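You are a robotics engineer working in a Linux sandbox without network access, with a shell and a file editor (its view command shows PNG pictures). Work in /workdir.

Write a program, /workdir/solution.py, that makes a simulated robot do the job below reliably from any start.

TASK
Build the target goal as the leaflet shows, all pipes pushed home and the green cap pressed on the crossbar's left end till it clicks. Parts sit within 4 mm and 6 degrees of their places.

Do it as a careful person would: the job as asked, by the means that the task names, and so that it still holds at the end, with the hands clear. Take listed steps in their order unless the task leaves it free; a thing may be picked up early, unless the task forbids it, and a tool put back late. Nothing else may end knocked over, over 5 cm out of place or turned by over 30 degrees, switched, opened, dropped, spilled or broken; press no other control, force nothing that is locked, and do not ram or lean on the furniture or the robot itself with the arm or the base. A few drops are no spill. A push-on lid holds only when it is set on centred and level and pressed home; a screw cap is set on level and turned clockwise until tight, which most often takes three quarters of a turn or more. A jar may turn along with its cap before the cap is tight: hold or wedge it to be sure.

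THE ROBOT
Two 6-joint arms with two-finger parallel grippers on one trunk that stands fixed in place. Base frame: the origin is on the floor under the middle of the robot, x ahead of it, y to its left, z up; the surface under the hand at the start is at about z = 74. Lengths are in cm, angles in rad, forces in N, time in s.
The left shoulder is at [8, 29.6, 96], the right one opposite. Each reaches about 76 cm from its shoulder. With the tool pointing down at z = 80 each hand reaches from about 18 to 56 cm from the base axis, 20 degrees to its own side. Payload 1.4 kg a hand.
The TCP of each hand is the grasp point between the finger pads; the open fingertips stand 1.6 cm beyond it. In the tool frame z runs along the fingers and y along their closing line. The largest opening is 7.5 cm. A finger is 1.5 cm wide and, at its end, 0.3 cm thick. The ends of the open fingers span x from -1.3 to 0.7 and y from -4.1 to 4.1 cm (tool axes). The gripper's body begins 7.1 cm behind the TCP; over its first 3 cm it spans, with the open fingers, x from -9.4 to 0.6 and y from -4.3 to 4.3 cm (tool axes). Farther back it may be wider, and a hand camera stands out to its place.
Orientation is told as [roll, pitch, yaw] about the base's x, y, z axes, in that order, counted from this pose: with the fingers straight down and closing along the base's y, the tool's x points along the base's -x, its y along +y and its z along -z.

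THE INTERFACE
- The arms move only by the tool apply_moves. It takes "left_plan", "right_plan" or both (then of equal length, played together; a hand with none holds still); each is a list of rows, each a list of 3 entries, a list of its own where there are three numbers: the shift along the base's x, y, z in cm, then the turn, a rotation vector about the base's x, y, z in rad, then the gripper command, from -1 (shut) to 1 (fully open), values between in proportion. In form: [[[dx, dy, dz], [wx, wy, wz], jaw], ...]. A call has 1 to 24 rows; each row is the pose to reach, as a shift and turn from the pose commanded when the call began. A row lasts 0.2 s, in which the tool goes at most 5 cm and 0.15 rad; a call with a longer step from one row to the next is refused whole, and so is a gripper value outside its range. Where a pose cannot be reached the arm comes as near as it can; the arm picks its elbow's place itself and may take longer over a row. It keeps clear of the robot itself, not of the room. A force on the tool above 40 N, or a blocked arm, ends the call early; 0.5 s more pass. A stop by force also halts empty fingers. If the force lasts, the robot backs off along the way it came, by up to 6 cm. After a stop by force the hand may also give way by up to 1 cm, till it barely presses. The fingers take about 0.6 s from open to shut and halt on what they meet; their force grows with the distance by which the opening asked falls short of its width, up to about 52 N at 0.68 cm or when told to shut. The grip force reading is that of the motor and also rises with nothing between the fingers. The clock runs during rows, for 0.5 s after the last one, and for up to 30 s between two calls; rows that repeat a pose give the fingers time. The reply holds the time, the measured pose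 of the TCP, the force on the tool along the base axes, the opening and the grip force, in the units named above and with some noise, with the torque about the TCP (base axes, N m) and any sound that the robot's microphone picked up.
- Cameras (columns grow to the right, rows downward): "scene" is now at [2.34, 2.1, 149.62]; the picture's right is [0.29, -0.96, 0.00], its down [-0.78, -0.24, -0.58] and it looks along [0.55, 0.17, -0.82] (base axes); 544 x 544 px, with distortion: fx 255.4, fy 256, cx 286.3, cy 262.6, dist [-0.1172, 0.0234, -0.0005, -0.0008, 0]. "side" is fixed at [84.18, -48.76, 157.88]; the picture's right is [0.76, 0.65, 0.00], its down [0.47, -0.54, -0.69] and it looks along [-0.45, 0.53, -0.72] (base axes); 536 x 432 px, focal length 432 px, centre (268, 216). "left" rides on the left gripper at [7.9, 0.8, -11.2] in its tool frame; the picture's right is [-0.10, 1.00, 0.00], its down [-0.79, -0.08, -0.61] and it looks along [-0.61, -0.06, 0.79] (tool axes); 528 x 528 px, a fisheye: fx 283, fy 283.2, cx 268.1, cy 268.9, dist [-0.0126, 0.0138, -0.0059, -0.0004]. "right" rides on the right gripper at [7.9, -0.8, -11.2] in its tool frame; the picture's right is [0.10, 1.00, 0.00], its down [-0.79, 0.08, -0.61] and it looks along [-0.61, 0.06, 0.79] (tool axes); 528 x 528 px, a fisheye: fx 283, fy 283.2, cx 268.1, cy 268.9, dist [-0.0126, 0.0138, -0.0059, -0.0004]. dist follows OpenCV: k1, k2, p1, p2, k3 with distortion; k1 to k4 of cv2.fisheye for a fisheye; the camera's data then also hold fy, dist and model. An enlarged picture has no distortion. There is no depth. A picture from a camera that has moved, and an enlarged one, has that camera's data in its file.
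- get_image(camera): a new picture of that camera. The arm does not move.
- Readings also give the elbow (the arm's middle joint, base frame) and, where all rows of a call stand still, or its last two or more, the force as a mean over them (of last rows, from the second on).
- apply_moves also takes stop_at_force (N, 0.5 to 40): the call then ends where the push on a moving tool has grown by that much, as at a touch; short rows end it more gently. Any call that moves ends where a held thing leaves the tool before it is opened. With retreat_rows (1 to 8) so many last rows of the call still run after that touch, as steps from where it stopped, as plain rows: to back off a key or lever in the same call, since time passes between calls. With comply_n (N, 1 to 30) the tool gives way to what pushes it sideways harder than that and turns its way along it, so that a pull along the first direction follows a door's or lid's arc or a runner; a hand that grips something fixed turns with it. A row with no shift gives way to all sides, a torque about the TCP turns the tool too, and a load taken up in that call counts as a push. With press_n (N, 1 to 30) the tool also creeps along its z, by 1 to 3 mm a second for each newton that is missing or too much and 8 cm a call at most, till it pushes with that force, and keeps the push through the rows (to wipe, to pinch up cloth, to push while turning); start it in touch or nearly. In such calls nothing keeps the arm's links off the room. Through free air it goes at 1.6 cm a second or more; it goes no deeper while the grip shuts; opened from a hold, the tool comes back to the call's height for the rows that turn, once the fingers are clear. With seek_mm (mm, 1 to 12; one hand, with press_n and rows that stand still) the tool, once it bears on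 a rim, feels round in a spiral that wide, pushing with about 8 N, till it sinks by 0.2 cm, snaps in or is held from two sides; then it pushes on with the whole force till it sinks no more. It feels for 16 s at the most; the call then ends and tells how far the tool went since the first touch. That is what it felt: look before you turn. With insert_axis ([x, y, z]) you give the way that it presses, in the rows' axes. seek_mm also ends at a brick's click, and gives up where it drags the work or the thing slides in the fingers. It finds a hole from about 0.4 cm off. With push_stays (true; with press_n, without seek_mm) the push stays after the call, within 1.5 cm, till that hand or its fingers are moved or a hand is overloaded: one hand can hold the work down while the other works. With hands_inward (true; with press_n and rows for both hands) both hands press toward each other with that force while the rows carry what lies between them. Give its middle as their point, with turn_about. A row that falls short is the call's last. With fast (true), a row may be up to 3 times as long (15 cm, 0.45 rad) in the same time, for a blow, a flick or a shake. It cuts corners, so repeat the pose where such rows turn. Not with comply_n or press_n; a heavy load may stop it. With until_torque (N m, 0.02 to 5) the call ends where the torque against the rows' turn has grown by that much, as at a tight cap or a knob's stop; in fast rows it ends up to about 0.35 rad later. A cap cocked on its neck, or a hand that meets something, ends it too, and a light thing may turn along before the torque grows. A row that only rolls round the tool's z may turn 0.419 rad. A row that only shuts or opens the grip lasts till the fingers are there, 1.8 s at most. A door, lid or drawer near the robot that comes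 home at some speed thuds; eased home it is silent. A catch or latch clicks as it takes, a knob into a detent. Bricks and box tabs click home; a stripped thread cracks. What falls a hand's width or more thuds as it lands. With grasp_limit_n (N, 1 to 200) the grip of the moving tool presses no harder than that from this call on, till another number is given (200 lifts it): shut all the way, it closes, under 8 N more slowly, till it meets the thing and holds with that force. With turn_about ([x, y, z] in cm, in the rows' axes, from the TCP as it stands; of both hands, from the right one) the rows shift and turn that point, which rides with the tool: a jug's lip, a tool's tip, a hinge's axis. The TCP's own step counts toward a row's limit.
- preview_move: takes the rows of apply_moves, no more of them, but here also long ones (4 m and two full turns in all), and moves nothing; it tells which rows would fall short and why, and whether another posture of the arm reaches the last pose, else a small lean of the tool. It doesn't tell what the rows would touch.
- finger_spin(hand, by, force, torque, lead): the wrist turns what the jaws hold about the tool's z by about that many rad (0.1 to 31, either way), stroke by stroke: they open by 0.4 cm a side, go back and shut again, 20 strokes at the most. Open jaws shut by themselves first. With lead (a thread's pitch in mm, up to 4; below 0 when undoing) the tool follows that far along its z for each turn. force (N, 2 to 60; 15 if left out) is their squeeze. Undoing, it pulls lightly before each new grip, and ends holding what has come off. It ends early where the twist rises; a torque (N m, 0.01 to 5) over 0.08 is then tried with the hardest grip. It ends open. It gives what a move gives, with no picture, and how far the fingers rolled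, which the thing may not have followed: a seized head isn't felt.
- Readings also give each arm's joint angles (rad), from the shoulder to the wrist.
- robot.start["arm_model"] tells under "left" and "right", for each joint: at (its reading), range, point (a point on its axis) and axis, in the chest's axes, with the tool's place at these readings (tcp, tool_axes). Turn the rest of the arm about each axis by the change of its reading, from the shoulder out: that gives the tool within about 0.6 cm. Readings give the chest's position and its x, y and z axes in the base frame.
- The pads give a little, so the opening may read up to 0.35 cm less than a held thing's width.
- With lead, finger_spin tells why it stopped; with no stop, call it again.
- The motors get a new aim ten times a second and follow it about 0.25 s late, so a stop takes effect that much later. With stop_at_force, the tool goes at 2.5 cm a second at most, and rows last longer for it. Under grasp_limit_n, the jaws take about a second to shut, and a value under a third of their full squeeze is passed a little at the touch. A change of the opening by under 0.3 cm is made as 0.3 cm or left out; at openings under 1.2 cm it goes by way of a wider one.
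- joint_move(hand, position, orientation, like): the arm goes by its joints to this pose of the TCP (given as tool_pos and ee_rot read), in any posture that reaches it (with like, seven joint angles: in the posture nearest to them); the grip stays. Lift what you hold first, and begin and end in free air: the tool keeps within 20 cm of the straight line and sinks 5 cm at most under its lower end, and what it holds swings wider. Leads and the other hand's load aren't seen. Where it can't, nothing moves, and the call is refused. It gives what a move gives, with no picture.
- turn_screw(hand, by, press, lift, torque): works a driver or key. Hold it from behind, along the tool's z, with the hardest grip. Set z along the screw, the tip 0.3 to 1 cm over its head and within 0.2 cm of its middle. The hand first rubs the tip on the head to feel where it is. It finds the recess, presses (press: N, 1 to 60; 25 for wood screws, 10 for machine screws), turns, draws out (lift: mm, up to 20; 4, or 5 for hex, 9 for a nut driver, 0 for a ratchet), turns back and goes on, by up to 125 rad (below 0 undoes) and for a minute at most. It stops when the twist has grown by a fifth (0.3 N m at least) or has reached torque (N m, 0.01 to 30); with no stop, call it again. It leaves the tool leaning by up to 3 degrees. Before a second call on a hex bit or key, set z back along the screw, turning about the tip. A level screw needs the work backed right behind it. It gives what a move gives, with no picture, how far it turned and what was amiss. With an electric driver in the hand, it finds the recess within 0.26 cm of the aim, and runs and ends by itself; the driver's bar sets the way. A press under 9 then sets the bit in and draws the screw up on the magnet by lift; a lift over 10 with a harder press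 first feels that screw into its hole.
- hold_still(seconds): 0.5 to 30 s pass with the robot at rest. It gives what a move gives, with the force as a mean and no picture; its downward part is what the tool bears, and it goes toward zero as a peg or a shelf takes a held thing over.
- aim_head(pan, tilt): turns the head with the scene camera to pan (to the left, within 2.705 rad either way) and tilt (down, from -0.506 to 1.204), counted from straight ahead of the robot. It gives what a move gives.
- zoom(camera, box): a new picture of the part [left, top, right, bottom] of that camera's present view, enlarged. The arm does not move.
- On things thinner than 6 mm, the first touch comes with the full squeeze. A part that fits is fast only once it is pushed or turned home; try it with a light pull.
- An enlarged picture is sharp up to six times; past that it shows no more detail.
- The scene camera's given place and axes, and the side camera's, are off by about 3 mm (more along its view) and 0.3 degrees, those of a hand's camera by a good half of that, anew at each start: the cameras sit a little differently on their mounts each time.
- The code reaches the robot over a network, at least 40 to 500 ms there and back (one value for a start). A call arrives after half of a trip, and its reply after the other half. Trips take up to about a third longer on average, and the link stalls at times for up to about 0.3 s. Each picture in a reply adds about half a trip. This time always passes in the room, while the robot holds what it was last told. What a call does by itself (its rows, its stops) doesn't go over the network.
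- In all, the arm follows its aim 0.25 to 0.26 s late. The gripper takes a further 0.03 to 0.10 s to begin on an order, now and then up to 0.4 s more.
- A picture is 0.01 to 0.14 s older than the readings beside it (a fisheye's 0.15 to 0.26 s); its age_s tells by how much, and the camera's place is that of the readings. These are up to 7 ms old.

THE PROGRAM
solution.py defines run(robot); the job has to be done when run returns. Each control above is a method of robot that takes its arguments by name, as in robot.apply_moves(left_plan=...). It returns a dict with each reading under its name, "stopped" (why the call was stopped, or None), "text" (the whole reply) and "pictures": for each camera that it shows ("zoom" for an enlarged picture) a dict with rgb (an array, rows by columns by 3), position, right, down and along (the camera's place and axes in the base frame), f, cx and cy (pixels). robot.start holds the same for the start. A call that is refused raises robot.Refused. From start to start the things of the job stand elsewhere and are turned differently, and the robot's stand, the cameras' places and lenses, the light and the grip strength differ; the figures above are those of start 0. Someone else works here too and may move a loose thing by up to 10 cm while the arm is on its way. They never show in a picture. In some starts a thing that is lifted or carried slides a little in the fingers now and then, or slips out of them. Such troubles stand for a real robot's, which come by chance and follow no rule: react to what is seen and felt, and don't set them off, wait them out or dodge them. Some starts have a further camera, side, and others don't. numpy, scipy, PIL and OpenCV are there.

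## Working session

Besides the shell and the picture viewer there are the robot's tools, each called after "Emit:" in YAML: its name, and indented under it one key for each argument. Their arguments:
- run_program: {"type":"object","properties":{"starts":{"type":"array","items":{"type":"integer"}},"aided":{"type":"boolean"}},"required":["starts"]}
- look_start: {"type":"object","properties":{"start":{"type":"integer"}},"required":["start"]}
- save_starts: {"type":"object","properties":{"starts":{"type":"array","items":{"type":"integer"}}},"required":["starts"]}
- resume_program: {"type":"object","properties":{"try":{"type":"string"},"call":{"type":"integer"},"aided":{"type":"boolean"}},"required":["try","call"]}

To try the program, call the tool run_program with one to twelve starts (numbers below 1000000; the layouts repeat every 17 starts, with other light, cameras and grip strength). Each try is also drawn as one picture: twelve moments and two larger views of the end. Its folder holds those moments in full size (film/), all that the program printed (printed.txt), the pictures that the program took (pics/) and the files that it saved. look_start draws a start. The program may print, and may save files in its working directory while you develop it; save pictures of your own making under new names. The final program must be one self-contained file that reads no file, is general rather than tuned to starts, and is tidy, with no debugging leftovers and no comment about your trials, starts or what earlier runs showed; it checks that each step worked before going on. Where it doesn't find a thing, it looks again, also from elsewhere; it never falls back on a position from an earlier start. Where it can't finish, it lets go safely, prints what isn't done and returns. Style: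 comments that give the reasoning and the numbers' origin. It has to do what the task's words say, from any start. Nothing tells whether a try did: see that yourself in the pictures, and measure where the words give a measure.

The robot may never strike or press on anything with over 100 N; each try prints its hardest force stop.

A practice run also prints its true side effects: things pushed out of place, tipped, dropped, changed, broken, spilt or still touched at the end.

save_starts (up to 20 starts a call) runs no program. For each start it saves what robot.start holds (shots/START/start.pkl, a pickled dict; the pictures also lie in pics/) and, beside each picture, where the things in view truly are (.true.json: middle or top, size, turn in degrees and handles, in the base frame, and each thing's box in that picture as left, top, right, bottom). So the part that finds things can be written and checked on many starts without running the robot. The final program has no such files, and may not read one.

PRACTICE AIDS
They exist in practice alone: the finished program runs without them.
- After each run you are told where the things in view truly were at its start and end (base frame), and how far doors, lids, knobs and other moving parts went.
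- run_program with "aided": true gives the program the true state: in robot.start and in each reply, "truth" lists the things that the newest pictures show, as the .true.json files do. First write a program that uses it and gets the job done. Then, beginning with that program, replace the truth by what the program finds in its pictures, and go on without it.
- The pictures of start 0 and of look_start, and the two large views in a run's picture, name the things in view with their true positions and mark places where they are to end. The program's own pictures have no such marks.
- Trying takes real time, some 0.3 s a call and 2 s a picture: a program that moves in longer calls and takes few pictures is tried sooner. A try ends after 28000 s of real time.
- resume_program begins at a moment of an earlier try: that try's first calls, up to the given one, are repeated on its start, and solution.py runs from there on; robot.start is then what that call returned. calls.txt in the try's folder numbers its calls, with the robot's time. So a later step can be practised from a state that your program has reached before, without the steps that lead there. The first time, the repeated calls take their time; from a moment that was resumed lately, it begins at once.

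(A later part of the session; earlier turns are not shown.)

```bash
cd /workdir && cat src/60_room.py src/70_plan.py
```

```text
# ======================================================================================
# The room: where things are, as the cameras tell it.
# ======================================================================================

ROBOT_BODY = [box((-20, 15.5), (-46, 46), (0, 88)), Tube((0, 0, 80), (0, 0, 160), 4)]   # platform, mast
PLACES = np.array(list(itertools.product(range(14, 96), range(-72, 73), [0.0])))    # all within reach


class Room(Rig):
    def __init__(self, robot):
        super().__init__(robot)
        pictures = robot.start["pictures"]
        self.rng = np.random.default_rng(0)
        self.head = Node(self.belief, camera_pose(pictures["scene"]), np.zeros(6))
        self.scene = Node(self.belief, np.eye(4), sigmas((0.3, 0.3, 0.5), 0.3 * DEG), self.head)
        self.cameras = {"scene": self.scene, "left": self.left.camera, "right": self.right.camera}
        self.lenses = {name: Lens(pictures[name]) for name in self.cameras}
        self.balances = {name: white_balance(pictures[name]) for name in self.cameras}
        self.parts = [Part(self.belief, name, kind) for name, kind in kit()]
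        self.leaflet, *self.pieces = self.parts
        self.frame = self.pieces[0]
        self.frame.fitted = True
        self.supports = {}       # each part's cradles or holder, which stay when it is taken

    @property
    def known(self):
        return [part for part in self.parts if part.known and (self.frame.known or not part.fitted)]

    @property
    def stands(self):
        return [stand for stands in self.supports.values() for stand in stands]

    def blockers(self, camera):
        """All that can hide something from a camera: (owner, pose, solids, growth)."""
        result = [(part, part.pose, part.solids, 0.03) for part in self.known]
        result += [(None, *fixed, 0) for fixed in self.stands + [(np.eye(4), ROBOT_BODY[:1])]]
        for arm in self.arms:
            gripper, limbs = arm.bodies()
            result += [(arm, *gripper, 0.3), (arm, *limbs, 0.5)]
            if camera is arm.camera:     # a camera doesn't hide anything from itself
                result[-2] = arm, gripper[0], gripper[1][:3] + gripper[1][5:], 0.25
        return result

    def snap(self, name, points=None, margin=1.0):
        """A new view from a camera, enlarged to the points and so many cm around them."""
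        camera, lens = self.cameras[name], self.lenses[name]
        half = np.inf
        if points is not None:
            local = apply(inv(camera.pose), points)
            uv = lens.project(local)
            inside = lens.shows(uv)
            if inside.any():
                low, high = uv[inside].min(axis=0), uv[inside].max(axis=0)
                half = (high - low).max() / 2 + margin * lens.f[0] / norm(local, axis=1).mean()
        if half > 0.27 * lens.size[0]:
            picture = self.robot.get_image(camera=name)["pictures"][name]
        else:
            half = int(max(half, lens.size[0] / 12))     # sharp up to six times
            u, v = np.clip((low + high) / 2, half, lens.size - half).astype(int).tolist()
            picture = self.robot.zoom(camera=name, box=[u - half, v - half, u + half, v + half])["pictures"]["zoom"]
        if name == "scene":
            self.head.value = camera_pose(picture)
        return View(picture, camera, self.balances[name])

    def study(self, views, parts):
        """Fits parts to views taken from where the cameras now are; returns each one's Fit."""
        parts = [p for p in parts if any(v.shows(v.pixels(apply(p.pose, p.skin))).any() for v in views)]
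        return fit(self.belief, views, parts, self.blockers, self.rng)

    def visible(self, camera, points, ignore=()):
        """Which points nothing hides from a camera."""
        return ~hidden(points, camera.pose[:3, 3], [b[1:] for b in self.blockers(camera) if b[0] not in ignore])

    def in_sight(self, view, part):
        """The share of a part that a view shows."""
        points = apply(part.pose, part.skin)
        return np.mean(view.shows(view.pixels(points)) & self.visible(view.camera, points, [part]))

    def refit(self, views, parts, unsettle):
        """As study(), but a fit can lock on to the wrong edges, and things do shift. So it supposes
        in turn hardly any shift, a common one and a big one, and keeps what suits best."""
        saved, trials = self.belief.save(), []
        for scale, handicap, enough in ((0.15, 0, 1.15), (1, 0.02, 0.8), (6, 0.2, 0)):
            self.belief.restore(saved)
            unsettle(scale)
            results = self.study(views, parts)
            share, worst, _ = overall(results.values())
            trials.append((share + worst / 2 - handicap, self.belief.save(), results))
            score, state, results = max(trials, key=first)
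            if score > enough or not results:
                break
        self.belief.restore(state)
        return results

    def orient(self, view, parts):
        """Finds where a camera is among parts that rest, allowing for a nudge to the frame."""
        def unsettle(scale):
            self.frame.loosen(np.array([0.15, 0.15, 0.01]) * scale, Z * 0.6 * DEG * scale)
            if view.camera is not self.scene:
                view.camera.parent.loosen(WANDER[:3] * scale, WANDER[3:] * scale)

        return self.refit([view], parts, unsettle)

    def locate(self, views, part):
        """Measures where a part is among others; returns the Fit of the part."""
        for view in views:
            self.orient(view, [other for other in self.known if other is not part])
        return overall(self.refit(views, [part], part.unsettle).values())

    def guesses(self, view, part, rest):
        """Tries a part that rests this way at all places that show its colour, and at all turns.
        Returns the poses that suit a view best, each with its cost."""
        lying = abs(rest[2, 2]) < 0.5
        floor = (TABLE + TRAY) / 2 if part.kind.grasps else TABLE
        height = CRADLE if part.is_pipe and lying else floor - apply(rest, part.skin)[:, 2].min()
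        pivot = apply(rest, part.solids[0].centre)
        rest, marks = shift((*-pivot[:2], height)) @ rest, PLACES + Z * (pivot[2] + height)
        uv = view.pixels(marks)
        keep = view.shows(uv)
        if not keep.any():
            return []
        scale = view.f[0] / norm(marks[keep].mean(axis=0) - view.eye)     # pixels per cm
        coloured = cv2.dilate(view.colour(part.colour), np.ones((int(1.5 * scale) + 1,) * 2))
        keep &= coloured.ravel()[view.index(uv)] > 0.5
        places = PLACES[keep][self.visible(view.camera, marks[keep])]
        # Within a cell of 20 cm, the outline looks much the same everywhere.
        cells = [places[(places // 20 == cell).all(axis=1)] for cell in np.unique(places // 20, axis=0)]
        middle = PLACES[np.argmin(norm(uv - view.size / 2, axis=1))]
        radius = norm(apply(rest, part.skin)[:, :2], axis=1).max()
        turns = 1 if part.round and not lying else int(6 + 3 * radius) * 2 + 1
        trials = []
        for T in pose(R=spin(Z, np.arange(turns) * 2 * np.pi / turns)) @ rest:
            edges = Edges(view, part, T=shift(middle) @ T, spacing=scale * part.reach / 12)
            pick = self.rng.permutation(np.flatnonzero(edges.outline))[:60]
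            if len(pick):
                trials += [trial for cell in cells for trial in best_places(edges, pick, T, cell, scale)]
        best = []
        for cost, T in sorted(trials, key=first)[:400]:
            gaps = (gap(B @ shift(part.middle), T @ shift(part.middle)) for _, B in best)
            if len(best) < 6 and not any(distance < 2.5 and angle < 1.2 for distance, angle in gaps):
                best.append((cost, T))
        return best

    def suppose(self, part, T, view):
        """Puts a part near a pose and fits it to a view; returns how convincing that is, 0 to 1."""
        part.place(inv(view.camera.pose) @ T, view.camera)     # a guess shares its camera's errors
        part.attach(None)
        part.loosen((0.6, 0.6, 3), (0.3, 0.3, 0.6 / part.reach), shift(part.centre))
        # The frame stands on the table, a part there or on a tray, and a lost one on anything.
        height, tilt = (0.9 if part.hints else 0.3, 0.01) if part.kind.grasps else (0.08, 1e-4)
        motion = adjoint(shift(-part.centre)) @ part.motion()
        self.belief.observe(motion[2:5], np.zeros(3), (height, tilt, tilt))
        part.known = True
        if part.hints and part.kind.grasps:      # it may lie aslant
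            results = self.refit([view], [part], lambda k: part.loosen(0, k * DEG * (X + Y), shift(part.centre)))
        else:
            self.note_support(part)
            results = self.study([view], [part])
        result = results.get(part, Fit(0, 0, 0))
        edges = Edges(view, part, [b[1:] for b in self.blockers(view.camera) if b[0] is not part], spacing=3)
        rim = edges.outline
        others = [p for p in self.known if p is not part and not (p.fitted and part.hints)]
        if result.share <= FITS or rim.sum() < 10 or any(part.pierces(p) or p.pierces(part) for p in others):
            return 0
        contrast = edges.contrast(edges.uv[None, rim], 3, rim)[0]
        seen = self.in_sight(view, part)
        return (np.mean([*result[:2], contrast.mean(), worst_side(contrast, edges.normal[rim])])
                * min(0.4 + seen, 0.85 + 0.15 * seen))

    def search(self, part, views, least):
        """Looks for a part in some views, and marks it as known if it scores at least so much."""
        rests = part.kind.rests if part.hints else part.kind.rests[:1]
        guesses = sorted([(*guess, view) for view in views for rest in rests
                          for guess in self.guesses(view, part, rest)], key=first)
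        guesses = guesses[:9] + [(0, T, view) for T in part.hints for view in views]
        if part.name == "crossbar":
            guesses += [(0, T @ turn(Y * np.pi, part.middle), view) for _, T, view in guesses[:2]]
        saved, supports, trials = self.belief.save(), self.supports.copy(), []
        for _, T, view in guesses:
            score = self.suppose(part, T, view)
            far = min((norm(T[:3, 3] - hint[:3, 3]) for hint in part.hints), default=0)
            trials.append((score - min(far / 400, 0.1), part.pose, view))
            self.belief.restore(saved)
            part.known, self.supports = False, supports.copy()
        score, *best = max(trials, key=first, default=[0])
        part.known = score > least and self.suppose(part, *best) > 0

    def search_all(self, parts, views):
        """Clear finds are taken first, so that a short pipe isn't seen in a piece of a longer one."""
        for least, part in itertools.product((0.58, 0.35), parts):
            if not part.known:
                self.search(part, views, least)

    def note_support(self, part):
        """Cradles and holders look just like the tray, so their places follow from the parts'."""
        T = part.pose
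        if "target" in part.name:
            self.supports[part] = [(pose(T[:3, 3] * (1, 1, 0), rot(Z * heading(T[:3, 0]))), holder_shape())]
        elif part.is_pipe:
            inset = 4.2 if part.name == "crossbar" else 2.0
            self.supports[part] = [(pose(apply(T, Z * at) * (1, 1, 0), rot(Z * heading(T[:3, 2]))), cradle_shape())
                                   for at in (inset, 2 * part.middle[2] - inset)]


# ======================================================================================
# Planning: clear paths, grasps, and the way of a part from hand to hand to its seat.
# ======================================================================================

CLUTTER = 77.0               # top of the trays' rims, cradles and holders
UNSEEN = box((15, 100), (-80, 80), (TABLE, 86.5))    # as high as the tallest part stands
STANDOFF = 4.5               # a hand comes straight in from this far, and leaves so
FINGER_ROOM = 1.8            # by this much the fingers are opened wider than a part
REGRASP = 3.0                # the cost of a change of grasp; an easy posture costs about 0.5


def cheapest_path(costs, true_cost):
    """The cheapest path from node 0 to node 1. The given costs are hopeful; an edge's true
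    cost is only worked out once it lies on the best path."""
    checked = set()
    while True:
        total, before = dijkstra(costs, indices=0, return_predecessors=True)
        if np.isinf(total[1]):
            return None
        path = [1]
        while path[0] != 0:
            path.insert(0, int(before[path[0]]))
        fresh = [edge for edge in itertools.pairwise(path) if edge not in checked]
        if not fresh:
            return path
        for edge in fresh:
            checked.add(edge)
            costs[edge] = true_cost(*edge)
            if np.isinf(costs[edge]):
                break


@functools.lru_cache
def fingers_skin(opening):
    return skin_of(fingers_shape(opening), 1.8)


def backed(tool, by=STANDOFF):
    return tool @ shift(-by * Z)


class Planner(Room):
    def obstacles(self, skip=(), arms=()):
        """Parts at rest, the robot's body and the named arms with their loads, as (pose, solids)."""
        parts = [p for p in self.parts if p.known or p.hints]       # a lost part may still be there
        parts = [p for p in parts if p not in skip and (p.holder is None or p.holder in arms)]
        fixed = ROBOT_BODY if self.known else ROBOT_BODY + [UNSEEN]
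        return ([(p.pose, p.solids) for p in parts] + [(np.eye(4), fixed)] + self.stands
                + [body for arm in arms for body in arm.bodies()])

    def clearance(self, arm, q, opening, obstacles, load=None):
        """For each posture: the gap to the nearest obstacle (3 cm at most), the lowest height of fingers
        and load, and that of the rest. `load` gives the points of a held part in the tool frame."""
        tips = fingers_skin(round(opening, 1))
        tips = tips if load is None else np.vstack([tips, load])
        points = [apply(arm.tool_at(q), np.vstack([tips, arm.palm_skin]))]
        radii = [np.zeros(len(tips)), np.full(len(arm.palm_skin), 0.5)]
        for a, b, radius in arm.limbs(q):
            n = int(norm(b[0] - a[0]) / 4) + 2
            points.append(np.linspace(a, b, n, axis=1)[:, 1:])
            radii.append(np.full(n - 1, radius + 0.7))
        points, radii = np.concatenate(points, axis=1), np.concatenate(radii)
        # The wall on the left stands at least a hand's width beyond the parts.
        wall = max([50] + [p.centre[1] + 11 for p in self.known if p.holder is None])
        gaps, heights = np.minimum(wall - points[..., 1] - radii, 3), points[..., 2] - radii
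        low, high = (points - radii[:, None]).min(axis=(0, 1)), (points + radii[:, None]).max(axis=(0, 1))
        radii, squares = np.broadcast_to(radii, gaps.shape), np.sum(points ** 2, axis=2)
        for T, solids in obstacles:
            for solid in solids:
                centre, reach = apply(T, solid.centre), solid.reach + 3
                if norm(centre - np.clip(centre, low, high)) < reach:
                    near = squares - 2 * points @ centre + centre @ centre < (reach + radii) ** 2
                    if near.any():
                        distance = solid.distance(apply(inv(T), points[near])) - radii[near]
                        gaps[near] = np.minimum(gaps[near], distance)
        return np.c_[gaps.min(axis=1), heights[:, :len(tips)].min(axis=1), heights[:, len(tips):].min(axis=1)]

    def travel(self, arm, goal):
        """Takes an arm to a posture along a path that is clear of everything."""
        if arm.adrift:
            self.resync(arm)
        obstacles = self.obstacles(arms=[self.other(arm)])
        load = apply(arm.part.value, arm.part.skin) if arm.part else None
        opening = arm.opening if arm.part else max(arm.opening, arm.jaw)
        ends = np.array([arm.q, goal])
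        at_ends = self.clearance(arm, ends, opening, obstacles, load)

        def clear(q, wanted):
            """Near the ends a path may be as tight as they are."""
            away = norm((q[:, None] - ends) * LEVERS, axis=2)
            needed = np.minimum((at_ends - 0.25 + 0.1 * away[..., None]).min(axis=1), wanted)
            return np.all(self.clearance(arm, q, opening, obstacles, load) >= needed, axis=1)

        for count, wanted in ((0, (2.5, 81, 81)), (70, (2.2, 81, 80)), (250, (1.0, 79, 78))):
            shares = np.clip(self.rng.uniform(-0.25, 1.25, (count, 1)), 0, 1)
            # Leaning the shoulder back or stretching the elbow lifts the hand.
            stray = self.rng.normal((0, -0.25, -0.15, 0.15, 0, 0), (0.2, 0.25, 0.3, 0.35, 0.3, 0.4), (count, 6))
            nodes = ends[0] + shares * (ends[1] - ends[0]) + stray * self.rng.uniform(0.1, 1.3, (count, 1))
            nodes = np.vstack([ends, nodes[arm.leeway(nodes) > 0.1]])
            nodes = nodes[clear(nodes, wanted) | (np.arange(len(nodes)) < 2)]
            lengths = norm((nodes[:, None] - nodes) * LEVERS, axis=2) + 1

            def true_length(i, j):
                line = np.linspace(nodes[i], nodes[j], int(lengths[i, j] / 1.5) + 2)
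                return lengths[i, j] if clear(line, wanted).all() else np.inf

            if path := cheapest_path(lengths, true_length):
                marks = np.r_[0, np.cumsum(lengths[path[:-1], path[1:]])]
                shares = np.linspace(0, 1, int(marks[-1] / 3.2) + 4)[1:]
                eased = marks[-1] * (shares - 0.7 * np.sin(2 * np.pi * shares) / (2 * np.pi))
                eased = np.sort(np.r_[eased, marks[1:-1]])
                return self.follow(arm, np.array([np.interp(eased, marks, q) for q in nodes[path].T]).T)
        raise Setback(f"no clear path for the {arm.name} arm")

    def park(self, arm, high=False):
        """Draws an arm back over its own shoulder; raised high, it hides nothing from the head."""
        goal = np.array([-0.15, -0.6, 1.2 if high else 1.9, 1.2, np.pi / 2, 0])
        if np.abs(arm.q - goal).max() > 0.1:
            self.travel(arm, goal)

    def stance(self, arm, part, grasp, T, lift, obstacles, floor=0.0, spare=0.14, push=0.0):
        """The cost of holding a part with a grasp at pose T, of moving it by `lift` from there and
        of pushing it the other way; and the twin of the pose that does it best."""
        tools = T @ part.kind.twins @ grasp.tool
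        way = np.linspace(0 * lift, lift, int(norm(lift) / 4) + 2)
        q = arm.posture_for(np.stack([shift(by) @ tools for by in way] + [backed(tools)], 1))
        strain = arm.strain(q[:, 0], -push * unit(lift), T[:3, 3])
        pushing = q[:, 0] + strain
        leeway = np.minimum(arm.leeway(q).min(axis=1), arm.leeway(pushing) + 0.1)
        costs = (grasp.cost + 0.15 / np.maximum(leeway, 0.01) + 0.1 * np.abs(q[:, 0, 4] - np.pi / 2)
                 + norm(strain, axis=1))
        # The robot refuses a command that would take the hand into its body, even as a push.
        refused = distance_to(ROBOT_BODY, apply(arm.tool_at(pushing), arm.outline)).min(axis=1) < 3
        order = [k for k in np.argsort(costs) if leeway[k] > spare and not refused[k]]
        for some in (order[:4], order[4:]):
            if some:
                (gaps, tips, body), (shut_gaps, *_) = (
                    self.clearance(arm, q[some].reshape(-1, 6), opening, obstacles).reshape(len(some), -1, 3).min(axis=1).T
                    for opening in (grasp.width + FINGER_ROOM, grasp.width))
                total = costs[some] + 0.4 / np.maximum(gaps, 0.01) + np.maximum(floor + 0.3 - tips, 0)
                total += 3 * np.maximum(CLUTTER + 1 - body, 0) ** 2
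                total[(gaps < 2 * spare) | (shut_gaps < 0) | (tips < floor - 0.7) | (body < TABLE)] = np.inf
                if np.isfinite(total.min()):
                    return total.min(), part.kind.twins[some[total.argmin()]]
        return np.inf, None

    def meeting(self, giver, part, held, grasp, spare):
        """The cost of passing a part to the other hand, the giver's posture for it, and the twin
        of the part to which the new grasp applies."""
        taker = self.other(giver)
        relative = inv(held.tool) @ part.kind.twins @ grasp.tool
        gaps = np.full(len(relative), 2.0)
        for arms, widths, poses in (((giver, taker), (held.width, grasp.width), relative),
                                    ((taker, giver), (grasp.width, held.width), inv(relative))):
            still, moving = (round(width + FINGER_ROOM, 1) for width in widths)
            points = np.vstack([fingers_skin(moving), arms[1].palm_skin])
            for by in (0, STANDOFF):
                live = gaps > 2 * spare
                distances = distance_to(arms[0].palm + fingers_shape(still), apply(backed(poses[live], by), points))
                gaps[live] = np.minimum(gaps[live], distances.min(axis=1))
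        twins = np.flatnonzero(gaps > 2 * spare)
        offers = self.offers(giver)
        tools = giver.tool_at(offers)[:, None] @ relative[twins]
        q = taker.posture_for(np.stack([tools, backed(tools)], 2))
        leeway = np.minimum(taker.leeway(q).min(axis=2), giver.leeway(offers)[:, None])
        costs = 0.3 / np.maximum(leeway, 0.01) + 0.8 / gaps[twins] + (tools[..., 2, 3] - 90) / 30
        obstacles, load = self.obstacles(skip=[part]), apply(inv(held.tool), part.skin)
        for flat in np.argsort(costs, axis=None)[:12]:
            i, k = np.unravel_index(flat, costs.shape)
            if leeway[i, k] < spare + 0.06:
                break
            if (self.clearance(giver, offers[i:i + 1], held.width, obstacles, load) < (2.5, 81, 81)).any():
                continue
            around = obstacles + giver.bodies(offers[i])[1:]
            if (self.clearance(taker, q[i, k], grasp.width + FINGER_ROOM, around) > (1.5, 80, 80)).all():
                if self.clearance(giver, offers[i:i + 1], held.width, taker.bodies(q[i, k, 0])[1:])[0, 0] > 1:
                    return costs[i, k], offers[i], part.kind.twins[twins[k]]
        return np.inf, None, None

    @functools.lru_cache
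    def offers(self, arm):
        """Random easy postures that hold something out between the two shoulders."""
        rng = np.random.default_rng(1)
        places = rng.uniform((25, -10, 86), (46, 10, 112), (12000, 3))
        tools = pose(places, Rotation.from_quat(rng.normal(size=(len(places), 4))).as_matrix())
        q = arm.inverse(np.stack([tools, backed(tools)], 1))
        return q[arm.leeway(q).min(axis=1) > 0.25, 0][:500]

    def useful_grasps(self, part):
        """The grasps in which only the fingers' pads meet the part."""
        result = []
        for grasp in part.kind.grasps:
            fingers = fingers_skin(round(grasp.width + FINGER_ROOM, 1))
            tools = np.array([backed(grasp.tool, by) for by in (0, 2, STANDOFF)])
            if (distance_to(part.solids, apply(tools, fingers)).min() > 0.3
                    and distance_to(self.left.palm, apply(inv(tools), part.skin)).min() > 0.8):
                result.append(grasp)
        return result

    def route(self, part, seat):
        """The next move on the cheapest way of a part to its seat:
        ("pick", arm, grasp, twin), ("pass", posture, grasp, twin), ("put", pose) or ("fit", twin)."""
        holds = [(arm, grasp) for arm in self.arms for grasp in self.useful_grasps(part)]
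        spots = self.free_spots(part, UPRIGHT) if part.reach < 6.2 and "target" not in part.name else []
        nodes = [part.holder and (part.holder, Grasp(inv(part.value), part.holder.width, 0)), None, *holds, *spots]
        obstacles = self.obstacles(skip=[part])
        costs, moves = np.full((len(nodes),) * 2, np.inf), {}
        in_hand = [i for i, node in enumerate(nodes) if isinstance(node, tuple)]

        def spare(i):
            """A planned grasp needs more to spare than the present one, as it won't come out exactly."""
            return 0.14 if i else 0.07

        for i in in_hand:
            arm, grasp = nodes[i]
            if not part.holder:
                costs[0, i], twin = self.stance(arm, part, grasp, part.pose, self.lift(part), obstacles, self.floor(part), spare(0))
                moves[0, i] = "pick", arm, grasp, twin
            if arm.name in seat.hands:
                costs[i, 1], twin = self.stance(arm, part, grasp, seat.pose, seat.lift, obstacles, 0, spare(i), seat.force)
                moves[i, 1] = "fit", twin
            for j in in_hand:
                if j and nodes[j][0] is not arm:
                    costs[i, j] = REGRASP + 2 + nodes[j][1].cost
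            for j, spot in enumerate(spots, 2 + len(holds)):
                cost, twin = self.stance(arm, part, grasp, spot, 3 * Z, obstacles, TABLE + 0.9, spare(i))
                if twin is not None:
                    costs[i, j], costs[j, i] = cost + REGRASP, cost if i else np.inf
                    moves[i, j] = "put", spot @ twin

        def true_cost(i, j):
            if i in in_hand and j in in_hand:
                cost, posture, twin = self.meeting(nodes[i][0], part, nodes[i][1], nodes[j][1], spare(i))
                moves[i, j] = "pass", posture, nodes[j][1], twin
                return costs[i, j] + max(cost - 1.8, 0)
            return costs[i, j]

        path = cheapest_path(costs, true_cost)
        if path is None:
            raise Setback(f"no way to bring the {part.name} to its place")
        return moves[0, path[1]]

    @staticmethod
    def lift(part):
        """How a part is lifted clear of its pegs, holder or cradles."""
        return Z * (8 if part.name == "net" else 4.5)

    @staticmethod
    def floor(part):
        """The height of the table or tray on which a part lies."""
        return min(apply(part.pose, part.skin)[:, 2].min(), TRAY)

    def free_spots(self, part, rest):
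        """Poses on the bare table in front of the frame where a part can be set down."""
        points = apply(rest, part.skin)
        rest = shift((*-apply(rest, part.middle)[:2], TABLE - points[:, 2].min())) @ rest
        yaws = (0,) if part.round and abs(rest[2, 2]) > 0.5 else (-45, 0, 45, 90)
        for x, y in itertools.product((-14, -17, -11), (0, 4, -4)):
            spots = [pose((*self.frame.centre[:2] + (x, y), 0), rot(Z * yaw * DEG)) @ rest for yaw in yaws]
            spots = [spot for spot in spots if all(distance_to(solids, apply(inv(T) @ spot, part.skin)).min() > 2
                                                   for T, solids in self.obstacles(skip=[part]))]
            if spots:
                return spots
        return []

    def viewpoint(self, arm, point, avoid, also=(), lowest=80):
        """A posture from which an arm's camera sees a point well, if possible from a direction
        across `avoid`. The arm keeps clear of `also` too, and above the height `lowest`."""
        yaw, dip, distance, up, aside, roll = np.array(list(itertools.product(
            np.arange(-150, 151, 15) * DEG, np.array([12, 25, 40, 60]) * DEG, (19, 25, 33, 44),
            (-0.3, 0.05), (-0.45, 0, 0.45), (-1.2, 0, 1.2)))).T
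        # The line of sight passes the fingertips on the camera's side, so they hide nothing.
        sights = tool_axes(yaw, np.pi / 2 - dip)
        R = sights @ spin(Z, roll) @ spin(-Y, up) @ spin(X, aside)
        eyes = point - distance[:, None] * sights[..., 2]
        q = arm.posture_for(pose(eyes - R @ arm.camera.value[:3, 3], R))
        leeway = arm.leeway(q)
        costs = distance / 25 + 0.1 / np.maximum(leeway, 0.01) + np.abs(dip - 0.4) + 0.3 * np.abs(aside)
        costs += 2.5 * (sights[..., 2] @ unit(avoid)) ** 2
        costs += self.setbacks * np.cos(2 * yaw + 4 * dip + self.rng.uniform(0, 7)) / 4     # try elsewhere
        obstacles = self.obstacles(arms=[self.other(arm)])
        order = [k for k in np.argsort(costs) if leeway[k] > 0.12]
        for some in (order[k:k + 30] for k in range(0, len(order), 30)):
            for k, room in zip(some, self.clearance(arm, q[some], arm.jaw, [*obstacles, *also])):
                # The point lies within a part, so test the sight of places just in front of it.
                marks = point + np.array([(0, 0, -3.5), (1, 1.3, -3.5), (1, -1.3, -3.5), (-1.5, 0, -3.5)]) @ sights[k].T
                if (room > (2.4, lowest, lowest)).all() and not hidden(marks, eyes[k], [(*o, 0.2) for o in obstacles]).any():
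                    return q[k]
        return None
```

```bash
cd /workdir && sed -n 1,270p src/80_job.py
```

```text
# ======================================================================================
# Handling the parts.
# ======================================================================================

TRIES = 4                    # for each step
FIRM, LIGHT = 32, 4          # N for push fits (they take up to about 25) and for loose ones


class Seat:
    """Where a part belongs. It goes in along its own -z and takes `force` N to go home.

    `mouths` lists for each opening or pipe end that it meets: the host, the point of the host,
    and the point of the part that arrives there when `depth` cm are still to go. `play` is how
    far off it may arrive. `halfway` is a seat on its way in, where it rests for a new grasp."""

    def __init__(self, frame, mouths, depth, force, play, axes=np.eye(3), hands=("left", "right"), halfway=None):
        self.frame, self.axes, self.hands, self.halfway = frame, axes, hands, halfway
        self.depth, self.force, self.play = depth, force, play
        self.hosts, self.points, tips = zip(*mouths)
        self.tips = np.array(tips, float)
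        self.entry = depth + np.ptp(self.tips[:, 2])     # the way to go at the very first mouth

    @property
    def mouths(self):
        return np.array([apply(host.pose, point) for host, point in zip(self.hosts, self.points)])

    @property
    def pose(self):
        R, mouths = self.frame.pose[:3, :3] @ self.axes, self.mouths
        R = rot(swing(R @ (self.tips[-1] - self.tips[0]), mouths[-1] - mouths[0])) @ R
        return pose(mouths.mean(axis=0), R) @ shift(-self.tips.mean(axis=0) - self.depth * Z)

    @property
    def lift(self):
        return self.pose[:3, 2] * (self.entry + 2.5)

    def offset(self, part):
        """The part's shift and turn from its place, in the seat's axes."""
        T = inv(self.pose) @ part.pose
        return T[:3, 3], swing(Z, T[:3, 2]) if part.round else rotvec(T[:3, :3])

    def height(self, part):
        return self.offset(part)[0][2]

    def engages(self, part, lead=-0.2):
        """Whether the part is past the first mouth, or less than `lead` short of it."""
        place, tilt = self.offset(part)
        return part.known and -2 < place[2] < self.entry + lead and norm(place[:2]) < 3 and norm(tilt) < 0.2

    def bears(self, part):
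        """Whether the part is in far enough to be let go; a push fit grips after about 0.5 cm."""
        enough = self.depth - 0.7 if self.force == FIRM else 1.5
        return self.engages(part) and (self.halfway or self).height(part) < enough

    def in_line(self, part, height, aside=(0, 0)):
        """The part's pose when it is lined up and has this far to go."""
        goal = self.pose @ shift((*aside, height))
        if part.round:
            goal[:3, :3] = rot(swing(part.pose[:3, 2], goal[:3, 2])) @ part.pose[:3, :3]
        return goal


class Worker(Planner):
    def review(self, view):
        """Checks in a view from the head that things are where they were."""
        for part, result in self.orient(view, self.known).items():
            if result.share <= FITS and part.parent is None and self.in_sight(view, part) > 0.6:
                if self.measure(part, ["scene"]).share <= FITS:
                    part.lose()

    def survey(self):
        """Looks over the whole table with the head's camera for whatever is missing."""
        for arm in self.arms:
            self.park(arm, high=True)
        tiles = [self.snap("scene", [(45, y, TRAY)], 35) for y in (38, 0, -38)]
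        for view in tiles:
            self.review(view)
        if not self.leaflet.known:       # its drawings could be taken for parts
            self.search(self.leaflet, [self.snap("scene")], 0.5)
        self.search_all(self.pieces, tiles)

    def overlook(self, arm, point, avoid):
        """Looks at a stretch of the table from a hand, which also teaches the arm's errors."""
        posture = self.viewpoint(arm, point, avoid, lowest=89)
        if posture is not None:
            self.travel(arm, posture)
            self.orient(self.snap(arm.name), self.known)
            if not all(part.known for part in self.pieces):
                distance = norm(point - arm.camera.pose[:3, 3])
                self.search_all(self.pieces, [self.snap(arm.name, [point], 0.48 * distance)])

    def find(self, parts):
        """Makes sure that these parts are known: looks from the head, then from the hands."""
        if not all(part.known for part in self.pieces):
            self.survey()
        spots = [np.array([x, y, TRAY]) for x in (30, 55) for y in (48, 24, 1, -1, -24, -48)]
        for part in parts:
            last = part.centre
            for spot in sorted(spots, key=lambda spot: norm(spot - last)):
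                if not part.known:
                    arm = self.left if spot[1] > 0 else self.right
                    self.park(self.other(arm))
                    self.overlook(arm, spot, spot - self.scene.pose[:3, 3])
            if not part.known:
                raise Setback(f"the {part.name} is nowhere to be seen")

    def check_grip(self, arm):
        """Measures how a part sits in the fingers, between which it may have slid or swung."""
        if not arm.holds():
            raise Setback(f"the {arm.part.name} has slipped out")
        arm.part.unsettle(0.5)
        self.locate([self.snap(arm.name)], arm.part)

    def measure(self, part, cameras):
        """Looks at the whole of a part, and returns its Fit."""
        part.unsettle(0.5)
        return self.locate([self.snap(name, apply(part.pose, part.skin), 3.5) for name in cameras], part)

    def reach(self, arm, part, grasp):
        """Brings the open fingers around a part."""
        arm.jaw = min(grasp.width + FINGER_ROOM, FULL_OPENING)
        self.travel(arm, arm.posture_for(backed(part.pose @ grasp.tool)))
        for attempt in range(5):
            if self.measure(part, [arm.name]).share < ABSENT and not (attempt or part.parent):
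                part.lose()
                raise Setback(f"the {part.name} is not where it was")
            tool = part.pose @ grasp.tool
            if part.parent is None:          # keep the fingertips off the table
                lowest = apply(tool, fingers_skin(round(arm.jaw, 1)))[:, 2].min()
                tool = shift(Z * max(self.floor(part) + 0.25 - lowest, 0)) @ tool
            distance, angle = gap(arm.hand.pose, tool)
            if distance < 0.12 + 0.06 * attempt and angle < 2 * DEG:
                return
            if not attempt and gap(arm.hand.pose, backed(tool))[0] > 0.5:
                self.glide(arm, backed(tool))
            self.glide(arm, tool, 1.0)
        if gap(arm.hand.pose, tool)[0] > 0.8:
            raise Setback(f"something keeps the fingers from the {part.name}")

    def close(self, arm, part, grasp):
        self.grip(arm, 0, part.kind.squeeze)
        arm.width, arm.anchor = grasp.width, arm.motors
        if not arm.holds():
            raise Setback(f"the fingers missed the {part.name}")
        part.attach(arm.hand)
        part.holder, arm.part = arm, part
        # The closing fingers centre the part and square it up between their pads.
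        part.loosen((0.05, 0.3, 0.05), np.array([2, 0.7, 2]) * DEG, arm.hand.pose)
        marks = apply(grasp.tool, [(0, 0, 0), (3, 0, 0), (0, 0, 3)])
        part.pin(marks * Z if part.round else marks, arm.hand, Y, 0, 0.06)
        part.as_grasped = part.value

    def let_go(self, arm):
        """Opens the fingers and draws the hand back."""
        part, arm.part = arm.part, None
        if part and part.holder is arm:
            part.holder = None
            part.attach(self.frame if part.fitted else None)
        self.grip(arm, arm.opening + FINGER_ROOM)
        self.glide(arm, backed(arm.hand.pose))

    def pick(self, part, arm, grasp, twin):
        self.park(self.other(arm))
        part.relabel(twin)
        self.reach(arm, part, grasp)
        self.close(arm, part, grasp)
        self.glide(arm, shift(self.lift(part)) @ arm.hand.pose, 0.8)
        self.check_grip(arm)

    def hand_over(self, part, posture, grasp, twin):
        giver, taker = part.holder, self.other(part.holder)
        self.park(taker)
        self.travel(giver, posture)
        part.relabel(twin)
        self.reach(taker, part, grasp)
        self.close(taker, part, grasp)
        self.let_go(giver)
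        self.check_grip(taker)
        self.park(giver)

    def put(self, part, spot):
        arm = part.holder
        self.travel(arm, arm.posture_for(shift(3 * Z) @ spot @ inv(part.value)))
        self.check_grip(arm)
        self.glide(arm, spot @ inv(part.value), 0.5)
        self.let_go(arm)

    def bring(self, part, seat):
        """Gets a part into a hand that can fit it."""
        for _ in range(8):
            action, *details = self.route(part, seat)
            if action == "fit":
                return part.relabel(inv(details[0]))
            {"pick": self.pick, "pass": self.hand_over, "put": self.put}[action](part, *details)
        raise Setback(f"no grasp of the {part.name} suits its place")

    def steer(self, part, goal, lever, slant):
        """Makes a small move of a held part. Each joint that moves adds its scatter, so only
        those are used that are worth it. A turn counts like the shift that it gives at `lever`;
        an error along the goal's z counts less, and `slant` skews that direction."""
        arm, T = part.holder, part.pose
        weights = np.diag([1, 1, 0.3, lever, lever, 0.5 if part.round else lever])
        weights[:2, 2] = -slant
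        weights = weights @ np.kron(np.eye(2), goal[:3, :3].T)
        J = weights @ arm.twists(arm.q, T[:3, 3])
        miss = weights @ np.r_[goal[:3, 3] - T[:3, 3], rotvec(goal[:3, :3] @ T[:3, :3].T)]
        options = []
        for used in itertools.product((0, 1), repeat=6):
            K = J * used
            step = np.linalg.solve(K.T @ K + 0.3 * np.eye(6), K.T @ miss)
            options.append((np.sum((miss - K @ step) ** 2) + np.sum((K * SCATTER) ** 2) / 2, tuple(step)))
        step = np.array(min(options[1:])[1])
        self.follow(arm, np.linspace(arm.q, arm.q + step, int(norm(step * LEVERS) / 0.4) + 2)[1:])

    def watch(self, part, seat, cameras):
        """Looks at a held part and the mouths of its seat; tells whether both were made out."""
        goal = [other for other in self.known if other.fitted]
        for other in goal[1:]:
            other.unsettle(0.3)
        views = [self.snap(name, mouth + np.outer((-2, 4), seat.pose[:3, 2]), 2.5)
                 for name, mouth in itertools.product(cameras, seat.mouths)]
        seen = [other for view in views for other, result in self.orient(view, goal).items() if result.share > FITS]
        result = overall(self.refit(views, [part], part.unsettle).values())
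        return result.points and result.share > FITS and any(host in seen for host in seat.hosts)

    @staticmethod
    def sweep(part, seat, force):
        """The bodies of an arm that has a part home, and where its command lies when it pushes.
        The robot refuses a command that would bring the arms together, even if it is only a push."""
        arm = part.holder
        home = arm.posture_for(seat.in_line(part, 0) @ inv(part.value))
        strain = arm.strain(home, -force * seat.pose[:3, 2], seat.pose[:3, 3])
        return [body for share in (0, 0.5, 1) for body in arm.bodies(home + share * strain)]

    def post_helper(self, part, seat, force):
        """Sends the other hand to watch the seat; returns the names of the cameras to use."""
        arm, helper, mouth = part.holder, self.other(part.holder), seat.mouths[0]
        if helper.part:
            return [arm.name, "scene"]
        if helper is self.right:
            mouth = seat.mouths[-1]
        posture = self.viewpoint(helper, mouth, mouth - arm.camera.pose[:3, 3], self.sweep(part, seat, force))
        if posture is None:
            self.park(helper)
            return [arm.name, "scene"]
        self.travel(helper, posture)
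        self.orient(self.snap(helper.name), self.known)
        return [arm.name, helper.name]

    def enter(self, part, seat, cameras):
        """Lines a held part up just short of a mouth and puts it in."""
        arm = part.holder
        lever = max(4.0, norm(seat.tips, axis=1).max())
        pokes = 0
        for attempt in range(16):
            if not self.watch(part, seat, cameras):
                part.place(part.as_grasped, arm.hand)
                part.unsettle(2)
                if not self.watch(part, seat, cameras):
                    raise Setback(f"the {part.name} cannot be made out at its place")
            place, tilt = seat.offset(part)
            height = place[2] - seat.depth
            if height < -0.2 and norm(place[:2]) < 0.3:
                return
            # The surest way in is an arc of the shoulder alone, aimed through the mouth.
            arc = arm.twists(arm.q, part.pose[:3, 3])[:3, 1] @ seat.pose[:3, :3]
            slant = arc[:2] / arc[2] if norm(arc[:2]) < 0.8 * abs(arc[2]) else np.zeros(2)
            # If it keeps landing on the rim the pictures mislead, so it feels round in a spiral.
            aside = 0.08 * np.sqrt(max(pokes - 1, 0)) * rot(2.4 * pokes * Z)[:2, 0]
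            misses = (place + np.cross(tilt, seat.tips))[:, :2] - slant * height - aside
```

```bash
cd /workdir && sed -n 271,520p src/80_job.py
```

```text
            ready = height < 0.8 and max(norm(misses, axis=1).max() / seat.play, norm(tilt) / (2 * DEG)) < 1 + attempt / 8
            aim = -0.6 if ready else max(0.35, height / 3)
            self.steer(part, seat.in_line(part, seat.depth + aim, slant * aim + aside), lever, slant)
            pokes += ready
            if ready and seat.height(part) > seat.depth - 0.4:
                self.press(part, seat, LIGHT)
        raise Setback(f"the {part.name} does not go in")

    def press(self, part, seat, force):
        """Leans on a held part with a force along its seat, and keeps it in line."""
        arm = part.holder
        q = arm.posture_for(seat.in_line(part, seat.height(part)) @ inv(part.value))
        push, at = -force * seat.pose[:3, 2], part.pose[:3, 3]
        commands = {arm: arm.aim(arm.motors_for(q, arm.slack)) + arm.strain(q, push, at)}
        if backer := seat.hosts[0].holder:
            commands[backer] = backer.aim(backer.anchor) + backer.strain(backer.q, -push, at)
        self.send({a: [*np.linspace(a.command, goal, 4)[1:], goal, goal] for a, goal in commands.items()})

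    def slide(self, part, seat, until):
        """Moves a loosely fitting part along its seat, a short way at a time, unless it is stopped."""
        for _ in range(14):
            goal = np.clip(until, seat.height(part) - 3, seat.height(part) + 3)
            self.glide(part.holder, seat.in_line(part, goal) @ inv(part.value), 0.6)
            if goal == until or abs(seat.height(part) - goal) > 1:
                return

    def push_home(self, part, seat, least):
        """Raises the push whenever the part stops, till it stands at its full depth under well
        more than it took to move it, and eases off again."""
        force = moved_at = 4
        for _ in range(30):
            before = seat.height(part)
            self.press(part, seat, force)
            # The links bend by about 0.3 mm for each N, which the readings take for depth.
            to_go = seat.height(part) + 0.03 * force
            if self.clicked:
                break
            if before - seat.height(part) > 0.5 and before > -0.3:
                moved_at = force
            elif force >= seat.force or to_go < 0.3 and force >= max(moved_at + 8, least):
                break
            else:
                force += 4
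        self.press(part, seat, force / 4)
        self.press(part, seat, 0)

    def take_hold(self, part, arms, away, to_go=0.0):
        """Grips a part that is on the goal, ready to push it so far against the direction `away`."""
        obstacles, home = self.obstacles(skip=[part]), shift(-to_go * away) @ part.pose
        options = [(*self.stance(arm, part, grasp, home, (to_go + 0.5) * away, obstacles, push=FIRM), arm, grasp)
                   for arm in arms for grasp in self.useful_grasps(part)]
        # A grasp near the outer end leaves the most room, also for the other hand.
        _, twin, arm, grasp = min(options, key=lambda o: o[0] - 0.1 * apply(home, o[3].tool[:3, 3] * Z) @ away)
        if twin is None:
            raise Setback(f"no hand can hold the {part.name}")
        self.park(self.other(arm))
        grasp = grasp._replace(tool=twin @ grasp.tool)
        self.reach(arm, part, grasp)
        self.close(arm, part, grasp)

    def inspect(self, part, seat, cameras):
        """Checks that a part that has been let go sits in its place, well within 4 mm and 6 degrees."""
        part.loosen(0.1, 1 * DEG)
        if self.measure(part, cameras).share < ABSENT:
            part.lose()
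            raise Setback(f"the {part.name} is not where it was put")
        place, tilt = seat.offset(part)
        if place[2] > 0.25 or norm(place[:2]) > 0.45 or norm(tilt) > 5 * DEG:
            raise Setback(f"the {part.name} is not home")

    def insert(self, part, seat):
        """Takes a part from wherever it is, perhaps half way in, as far into a seat as it goes freely.
        Returns the names of the cameras that show it there."""
        axis, host = seat.pose[:3, 2], seat.hosts[0]
        if not seat.engages(part):
            self.bring(part, seat)
        elif not part.holder:
            self.take_hold(part, [arm for arm in self.arms if arm.name in seat.hands], axis, max(seat.height(part), 0))
        arm = part.holder
        # The crossbar slides freely in the tees, so the other hand holds it against the cap.
        if host.name == "crossbar" and not host.holder:
            self.take_hold(host, [self.other(arm)], -axis)
        if not seat.engages(part):
            if not host.holder:
                self.park(self.other(arm))
            self.travel(arm, arm.posture_for(shift(seat.lift) @ seat.pose @ inv(part.value)))
        for other in self.known:
            if other.parent is self.frame:
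                other.unsettle()
        self.check_grip(arm)
        cameras = self.post_helper(part, seat, LIGHT)
        if seat.height(part) > seat.depth - 0.2:
            self.enter(part, seat, cameras)
        if seat.force < FIRM:
            self.slide(part, seat, 0)
        return cameras

    def install(self, part, seat):
        """Takes a part all the way home, and checks that it stays there."""
        if seat.halfway and not seat.engages(part):
            self.insert(part, seat.halfway)
            if not seat.bears(part):
                raise Setback(f"the {part.name} sticks")
            self.let_go(part.holder)
        cameras = self.insert(part, seat)
        arm, helper, host = part.holder, self.other(part.holder), seat.hosts[0]
        if self.clearance(helper, helper.q[None], helper.jaw, self.sweep(part, seat, seat.force))[0, 0] < 1.8:
            cameras = self.post_helper(part, seat, seat.force)
        self.push_home(part, seat, FIRM if host.holder or self.setbacks else 0)
        arm.hand.loosen(0.1, 0.3 * DEG)
        self.measure(part, cameras)
        if seat.height(part) > 0.5 or host.holder and not self.clicked:
            raise Setback(f"the {part.name} does not go home")
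        self.let_go(arm)
        self.inspect(part, seat, cameras)
        part.fitted = True
        part.attach(self.frame)
        if host.holder:
            self.let_go(host.holder)

    def recover(self, seat):
        """After a setback: notes what has slipped out, and gets both arms free to move."""
        for arm in self.arms:
            if arm.adrift:
                self.resync(arm)
            if arm.part:
                self.grip(arm, 0, arm.part.kind.squeeze)      # this also ends any push
        for arm in self.arms:
            part = arm.part
            if part and part.holder is arm and not part.fitted:
                if not arm.holds():
                    part.lose()
                    part.hints.append(seat.pose)
                elif not seat.bears(part):
                    if seat.engages(part, 2):
                        self.slide(part, seat, seat.entry + 2.5)
                    continue
            if arm.jaw == 0:
                self.let_go(arm)

    def complete(self, name, seat):
        """Carries out one step, trying again after each setback."""
        like = [part for part in self.parts if part.name == name and not part.fitted]
        self.clicked = False
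        for self.setbacks in range(TRIES):
            try:
                if self.setbacks:
                    self.recover(seat)
                self.review(self.snap("scene", [part.centre for part in self.pieces], 10))
                self.find([self.frame] + like)
                return self.install(min(like, key=lambda p: (not p.holder, norm(p.centre - seat.mouths[0]))), seat)
            except (Setback, self.robot.Refused):
                if self.setbacks == TRIES - 1:
                    raise

    def prepare(self):
        """Finds all parts, and lets each hand see them from two sides."""
        self.read(self.robot.aim_head(pan=0.0, tilt=1.0))
        self.snap("scene")
        self.find(self.pieces)
        for arm in self.arms:
            self.orient(self.snap(arm.name), self.known)
            for aside, avoid in ((0, X), (27, Y)):
                self.overlook(arm, self.frame.centre + arm.side * aside * Y + 3 * Z, avoid)
            self.park(arm)
        self.find(self.pieces)

    def steps(self):
        """The leaflet's steps in order: yields a part's name and its seat."""
        frame, origin = self.frame, np.zeros(3)

        def fitted(name):
            return sorted((p for p in self.parts if p.name == name and p.fitted), key=lambda p: -p.centre[1])

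        def sockets(name, x):
            for y in (HALF_WIDTH, -HALF_WIDTH):
                yield name, Seat(frame, [(frame, (x, y, SOCKET_TOP), origin)], SOCKET_TOP - SOCKET_FLOOR, FIRM, 0.08)

        def posts(name, host, length, depth, force, play):
            for pipe in fitted(host):
                yield name, Seat(frame, [(pipe, length * Z, origin)], depth, force, play)

        yield from sockets("short pipe", HALF_DEPTH)
        tops = [(pipe, SHORT * Z, y * Y) for pipe, y in zip(fitted("short pipe"), (HALF_WIDTH, -HALF_WIDTH))]
        yield "net", Seat(frame, tops, SOCKET_FLOOR + SHORT - SOCKET_TOP, LIGHT, 0.12)
        yield from posts("black cap", "short pipe", SHORT, CAP_DEPTH, FIRM, 0.08)
        # The tall target goes in last, as it would be in the way of the hand.
        for colour, y in (("yellow", SLOT_PITCH), ("orange", -SLOT_PITCH), ("blue", 0)):
            yield colour + " target", Seat(frame, [(frame, (SLOT_X, y, SLOT_TOP), origin)], SLOT_TOP - PLATE, 8, 0.06)
        yield from sockets("long pipe", -HALF_DEPTH)
        yield from posts("pad", "long pipe", LONG, SOCKET_FLOOR + LONG - SOCKET_TOP, LIGHT, 0.12)
        yield from posts("tee", "long pipe", LONG, TEE_DEPTH, FIRM, 0.08)
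        # No one grasp spans the crossbar's whole way, so it is let go where it balances in the right tee.
        (left, right), mouth, along = fitted("tee"), (0, -TEE_HALF, TEE_AXIS), rot(X * np.pi / 2)
        halfway = Seat(frame, [(right, mouth, origin)], BAR_BALANCE + TEE_HALF, LIGHT, 0.12, along, ["right"])
        barrels = [(left, mouth, origin), (right, mouth, 2 * HALF_WIDTH * Z)]
        yield "crossbar", Seat(frame, barrels, BAR_SHAFT - 2 * HALF_WIDTH, LIGHT, 0.12, along, ["right"], halfway)
        yield "green cap", Seat(frame, [(fitted("crossbar")[0], origin, origin)], CAP_DEPTH, FIRM, 0.08, rot(-X * np.pi / 2), ["left"])

    def set_down(self, part):
        """Lays a held part on a free spot of the table, if need be just as it hangs in the hand."""
        arm, obstacles = part.holder, self.obstacles(skip=[part])
        held = Grasp(inv(part.value), arm.width, 0)
        hanging = [pose(R=tool_axes(0, pitch)) @ part.value for pitch in (0, 0.5)]
        self.park(self.other(arm))
        for rest in part.kind.rests + hanging:
            for spot in self.free_spots(part, rest):
                _, twin = self.stance(arm, part, held, spot, 3 * Z, obstacles, TABLE, 0.07)
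                if twin is not None:
                    return self.put(part, spot @ twin)
        raise Setback(f"no place to set the {part.name} down")

    def stand_back(self, seat):
        """Empties both hands and draws them back."""
        if seat:
            self.recover(seat)
        for arm in self.arms:
            if arm.part:
                self.set_down(arm.part)
        for arm in self.arms:
            self.park(arm)

    def missing(self):
        """The names of the parts that were never fitted, or that the head no longer sees on the goal."""
        view = self.snap("scene", [self.frame.centre + 8 * Z], 22)
        results = self.orient(view, self.known)
        gone = [part for part, result in results.items() if result.share < ABSENT and self.in_sight(view, part) > 0.6]
        return [part.name for part in self.pieces if not part.fitted or part in gone]


def run(robot):
    worker, seat = Worker(robot), None
    try:
        worker.prepare()
        for name, seat in worker.steps():
            worker.complete(name, seat)
    except (Setback, robot.Refused) as trouble:
        print("Cannot go on:", trouble)
    try:
        worker.stand_back(seat)
    except (Setback, robot.Refused) as trouble:
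        print("The hands are not clear:", trouble)
    missing = worker.missing()
    print("Not fitted: " + ", ".join(missing) if missing else "The goal is built, and the green cap has clicked.")
```

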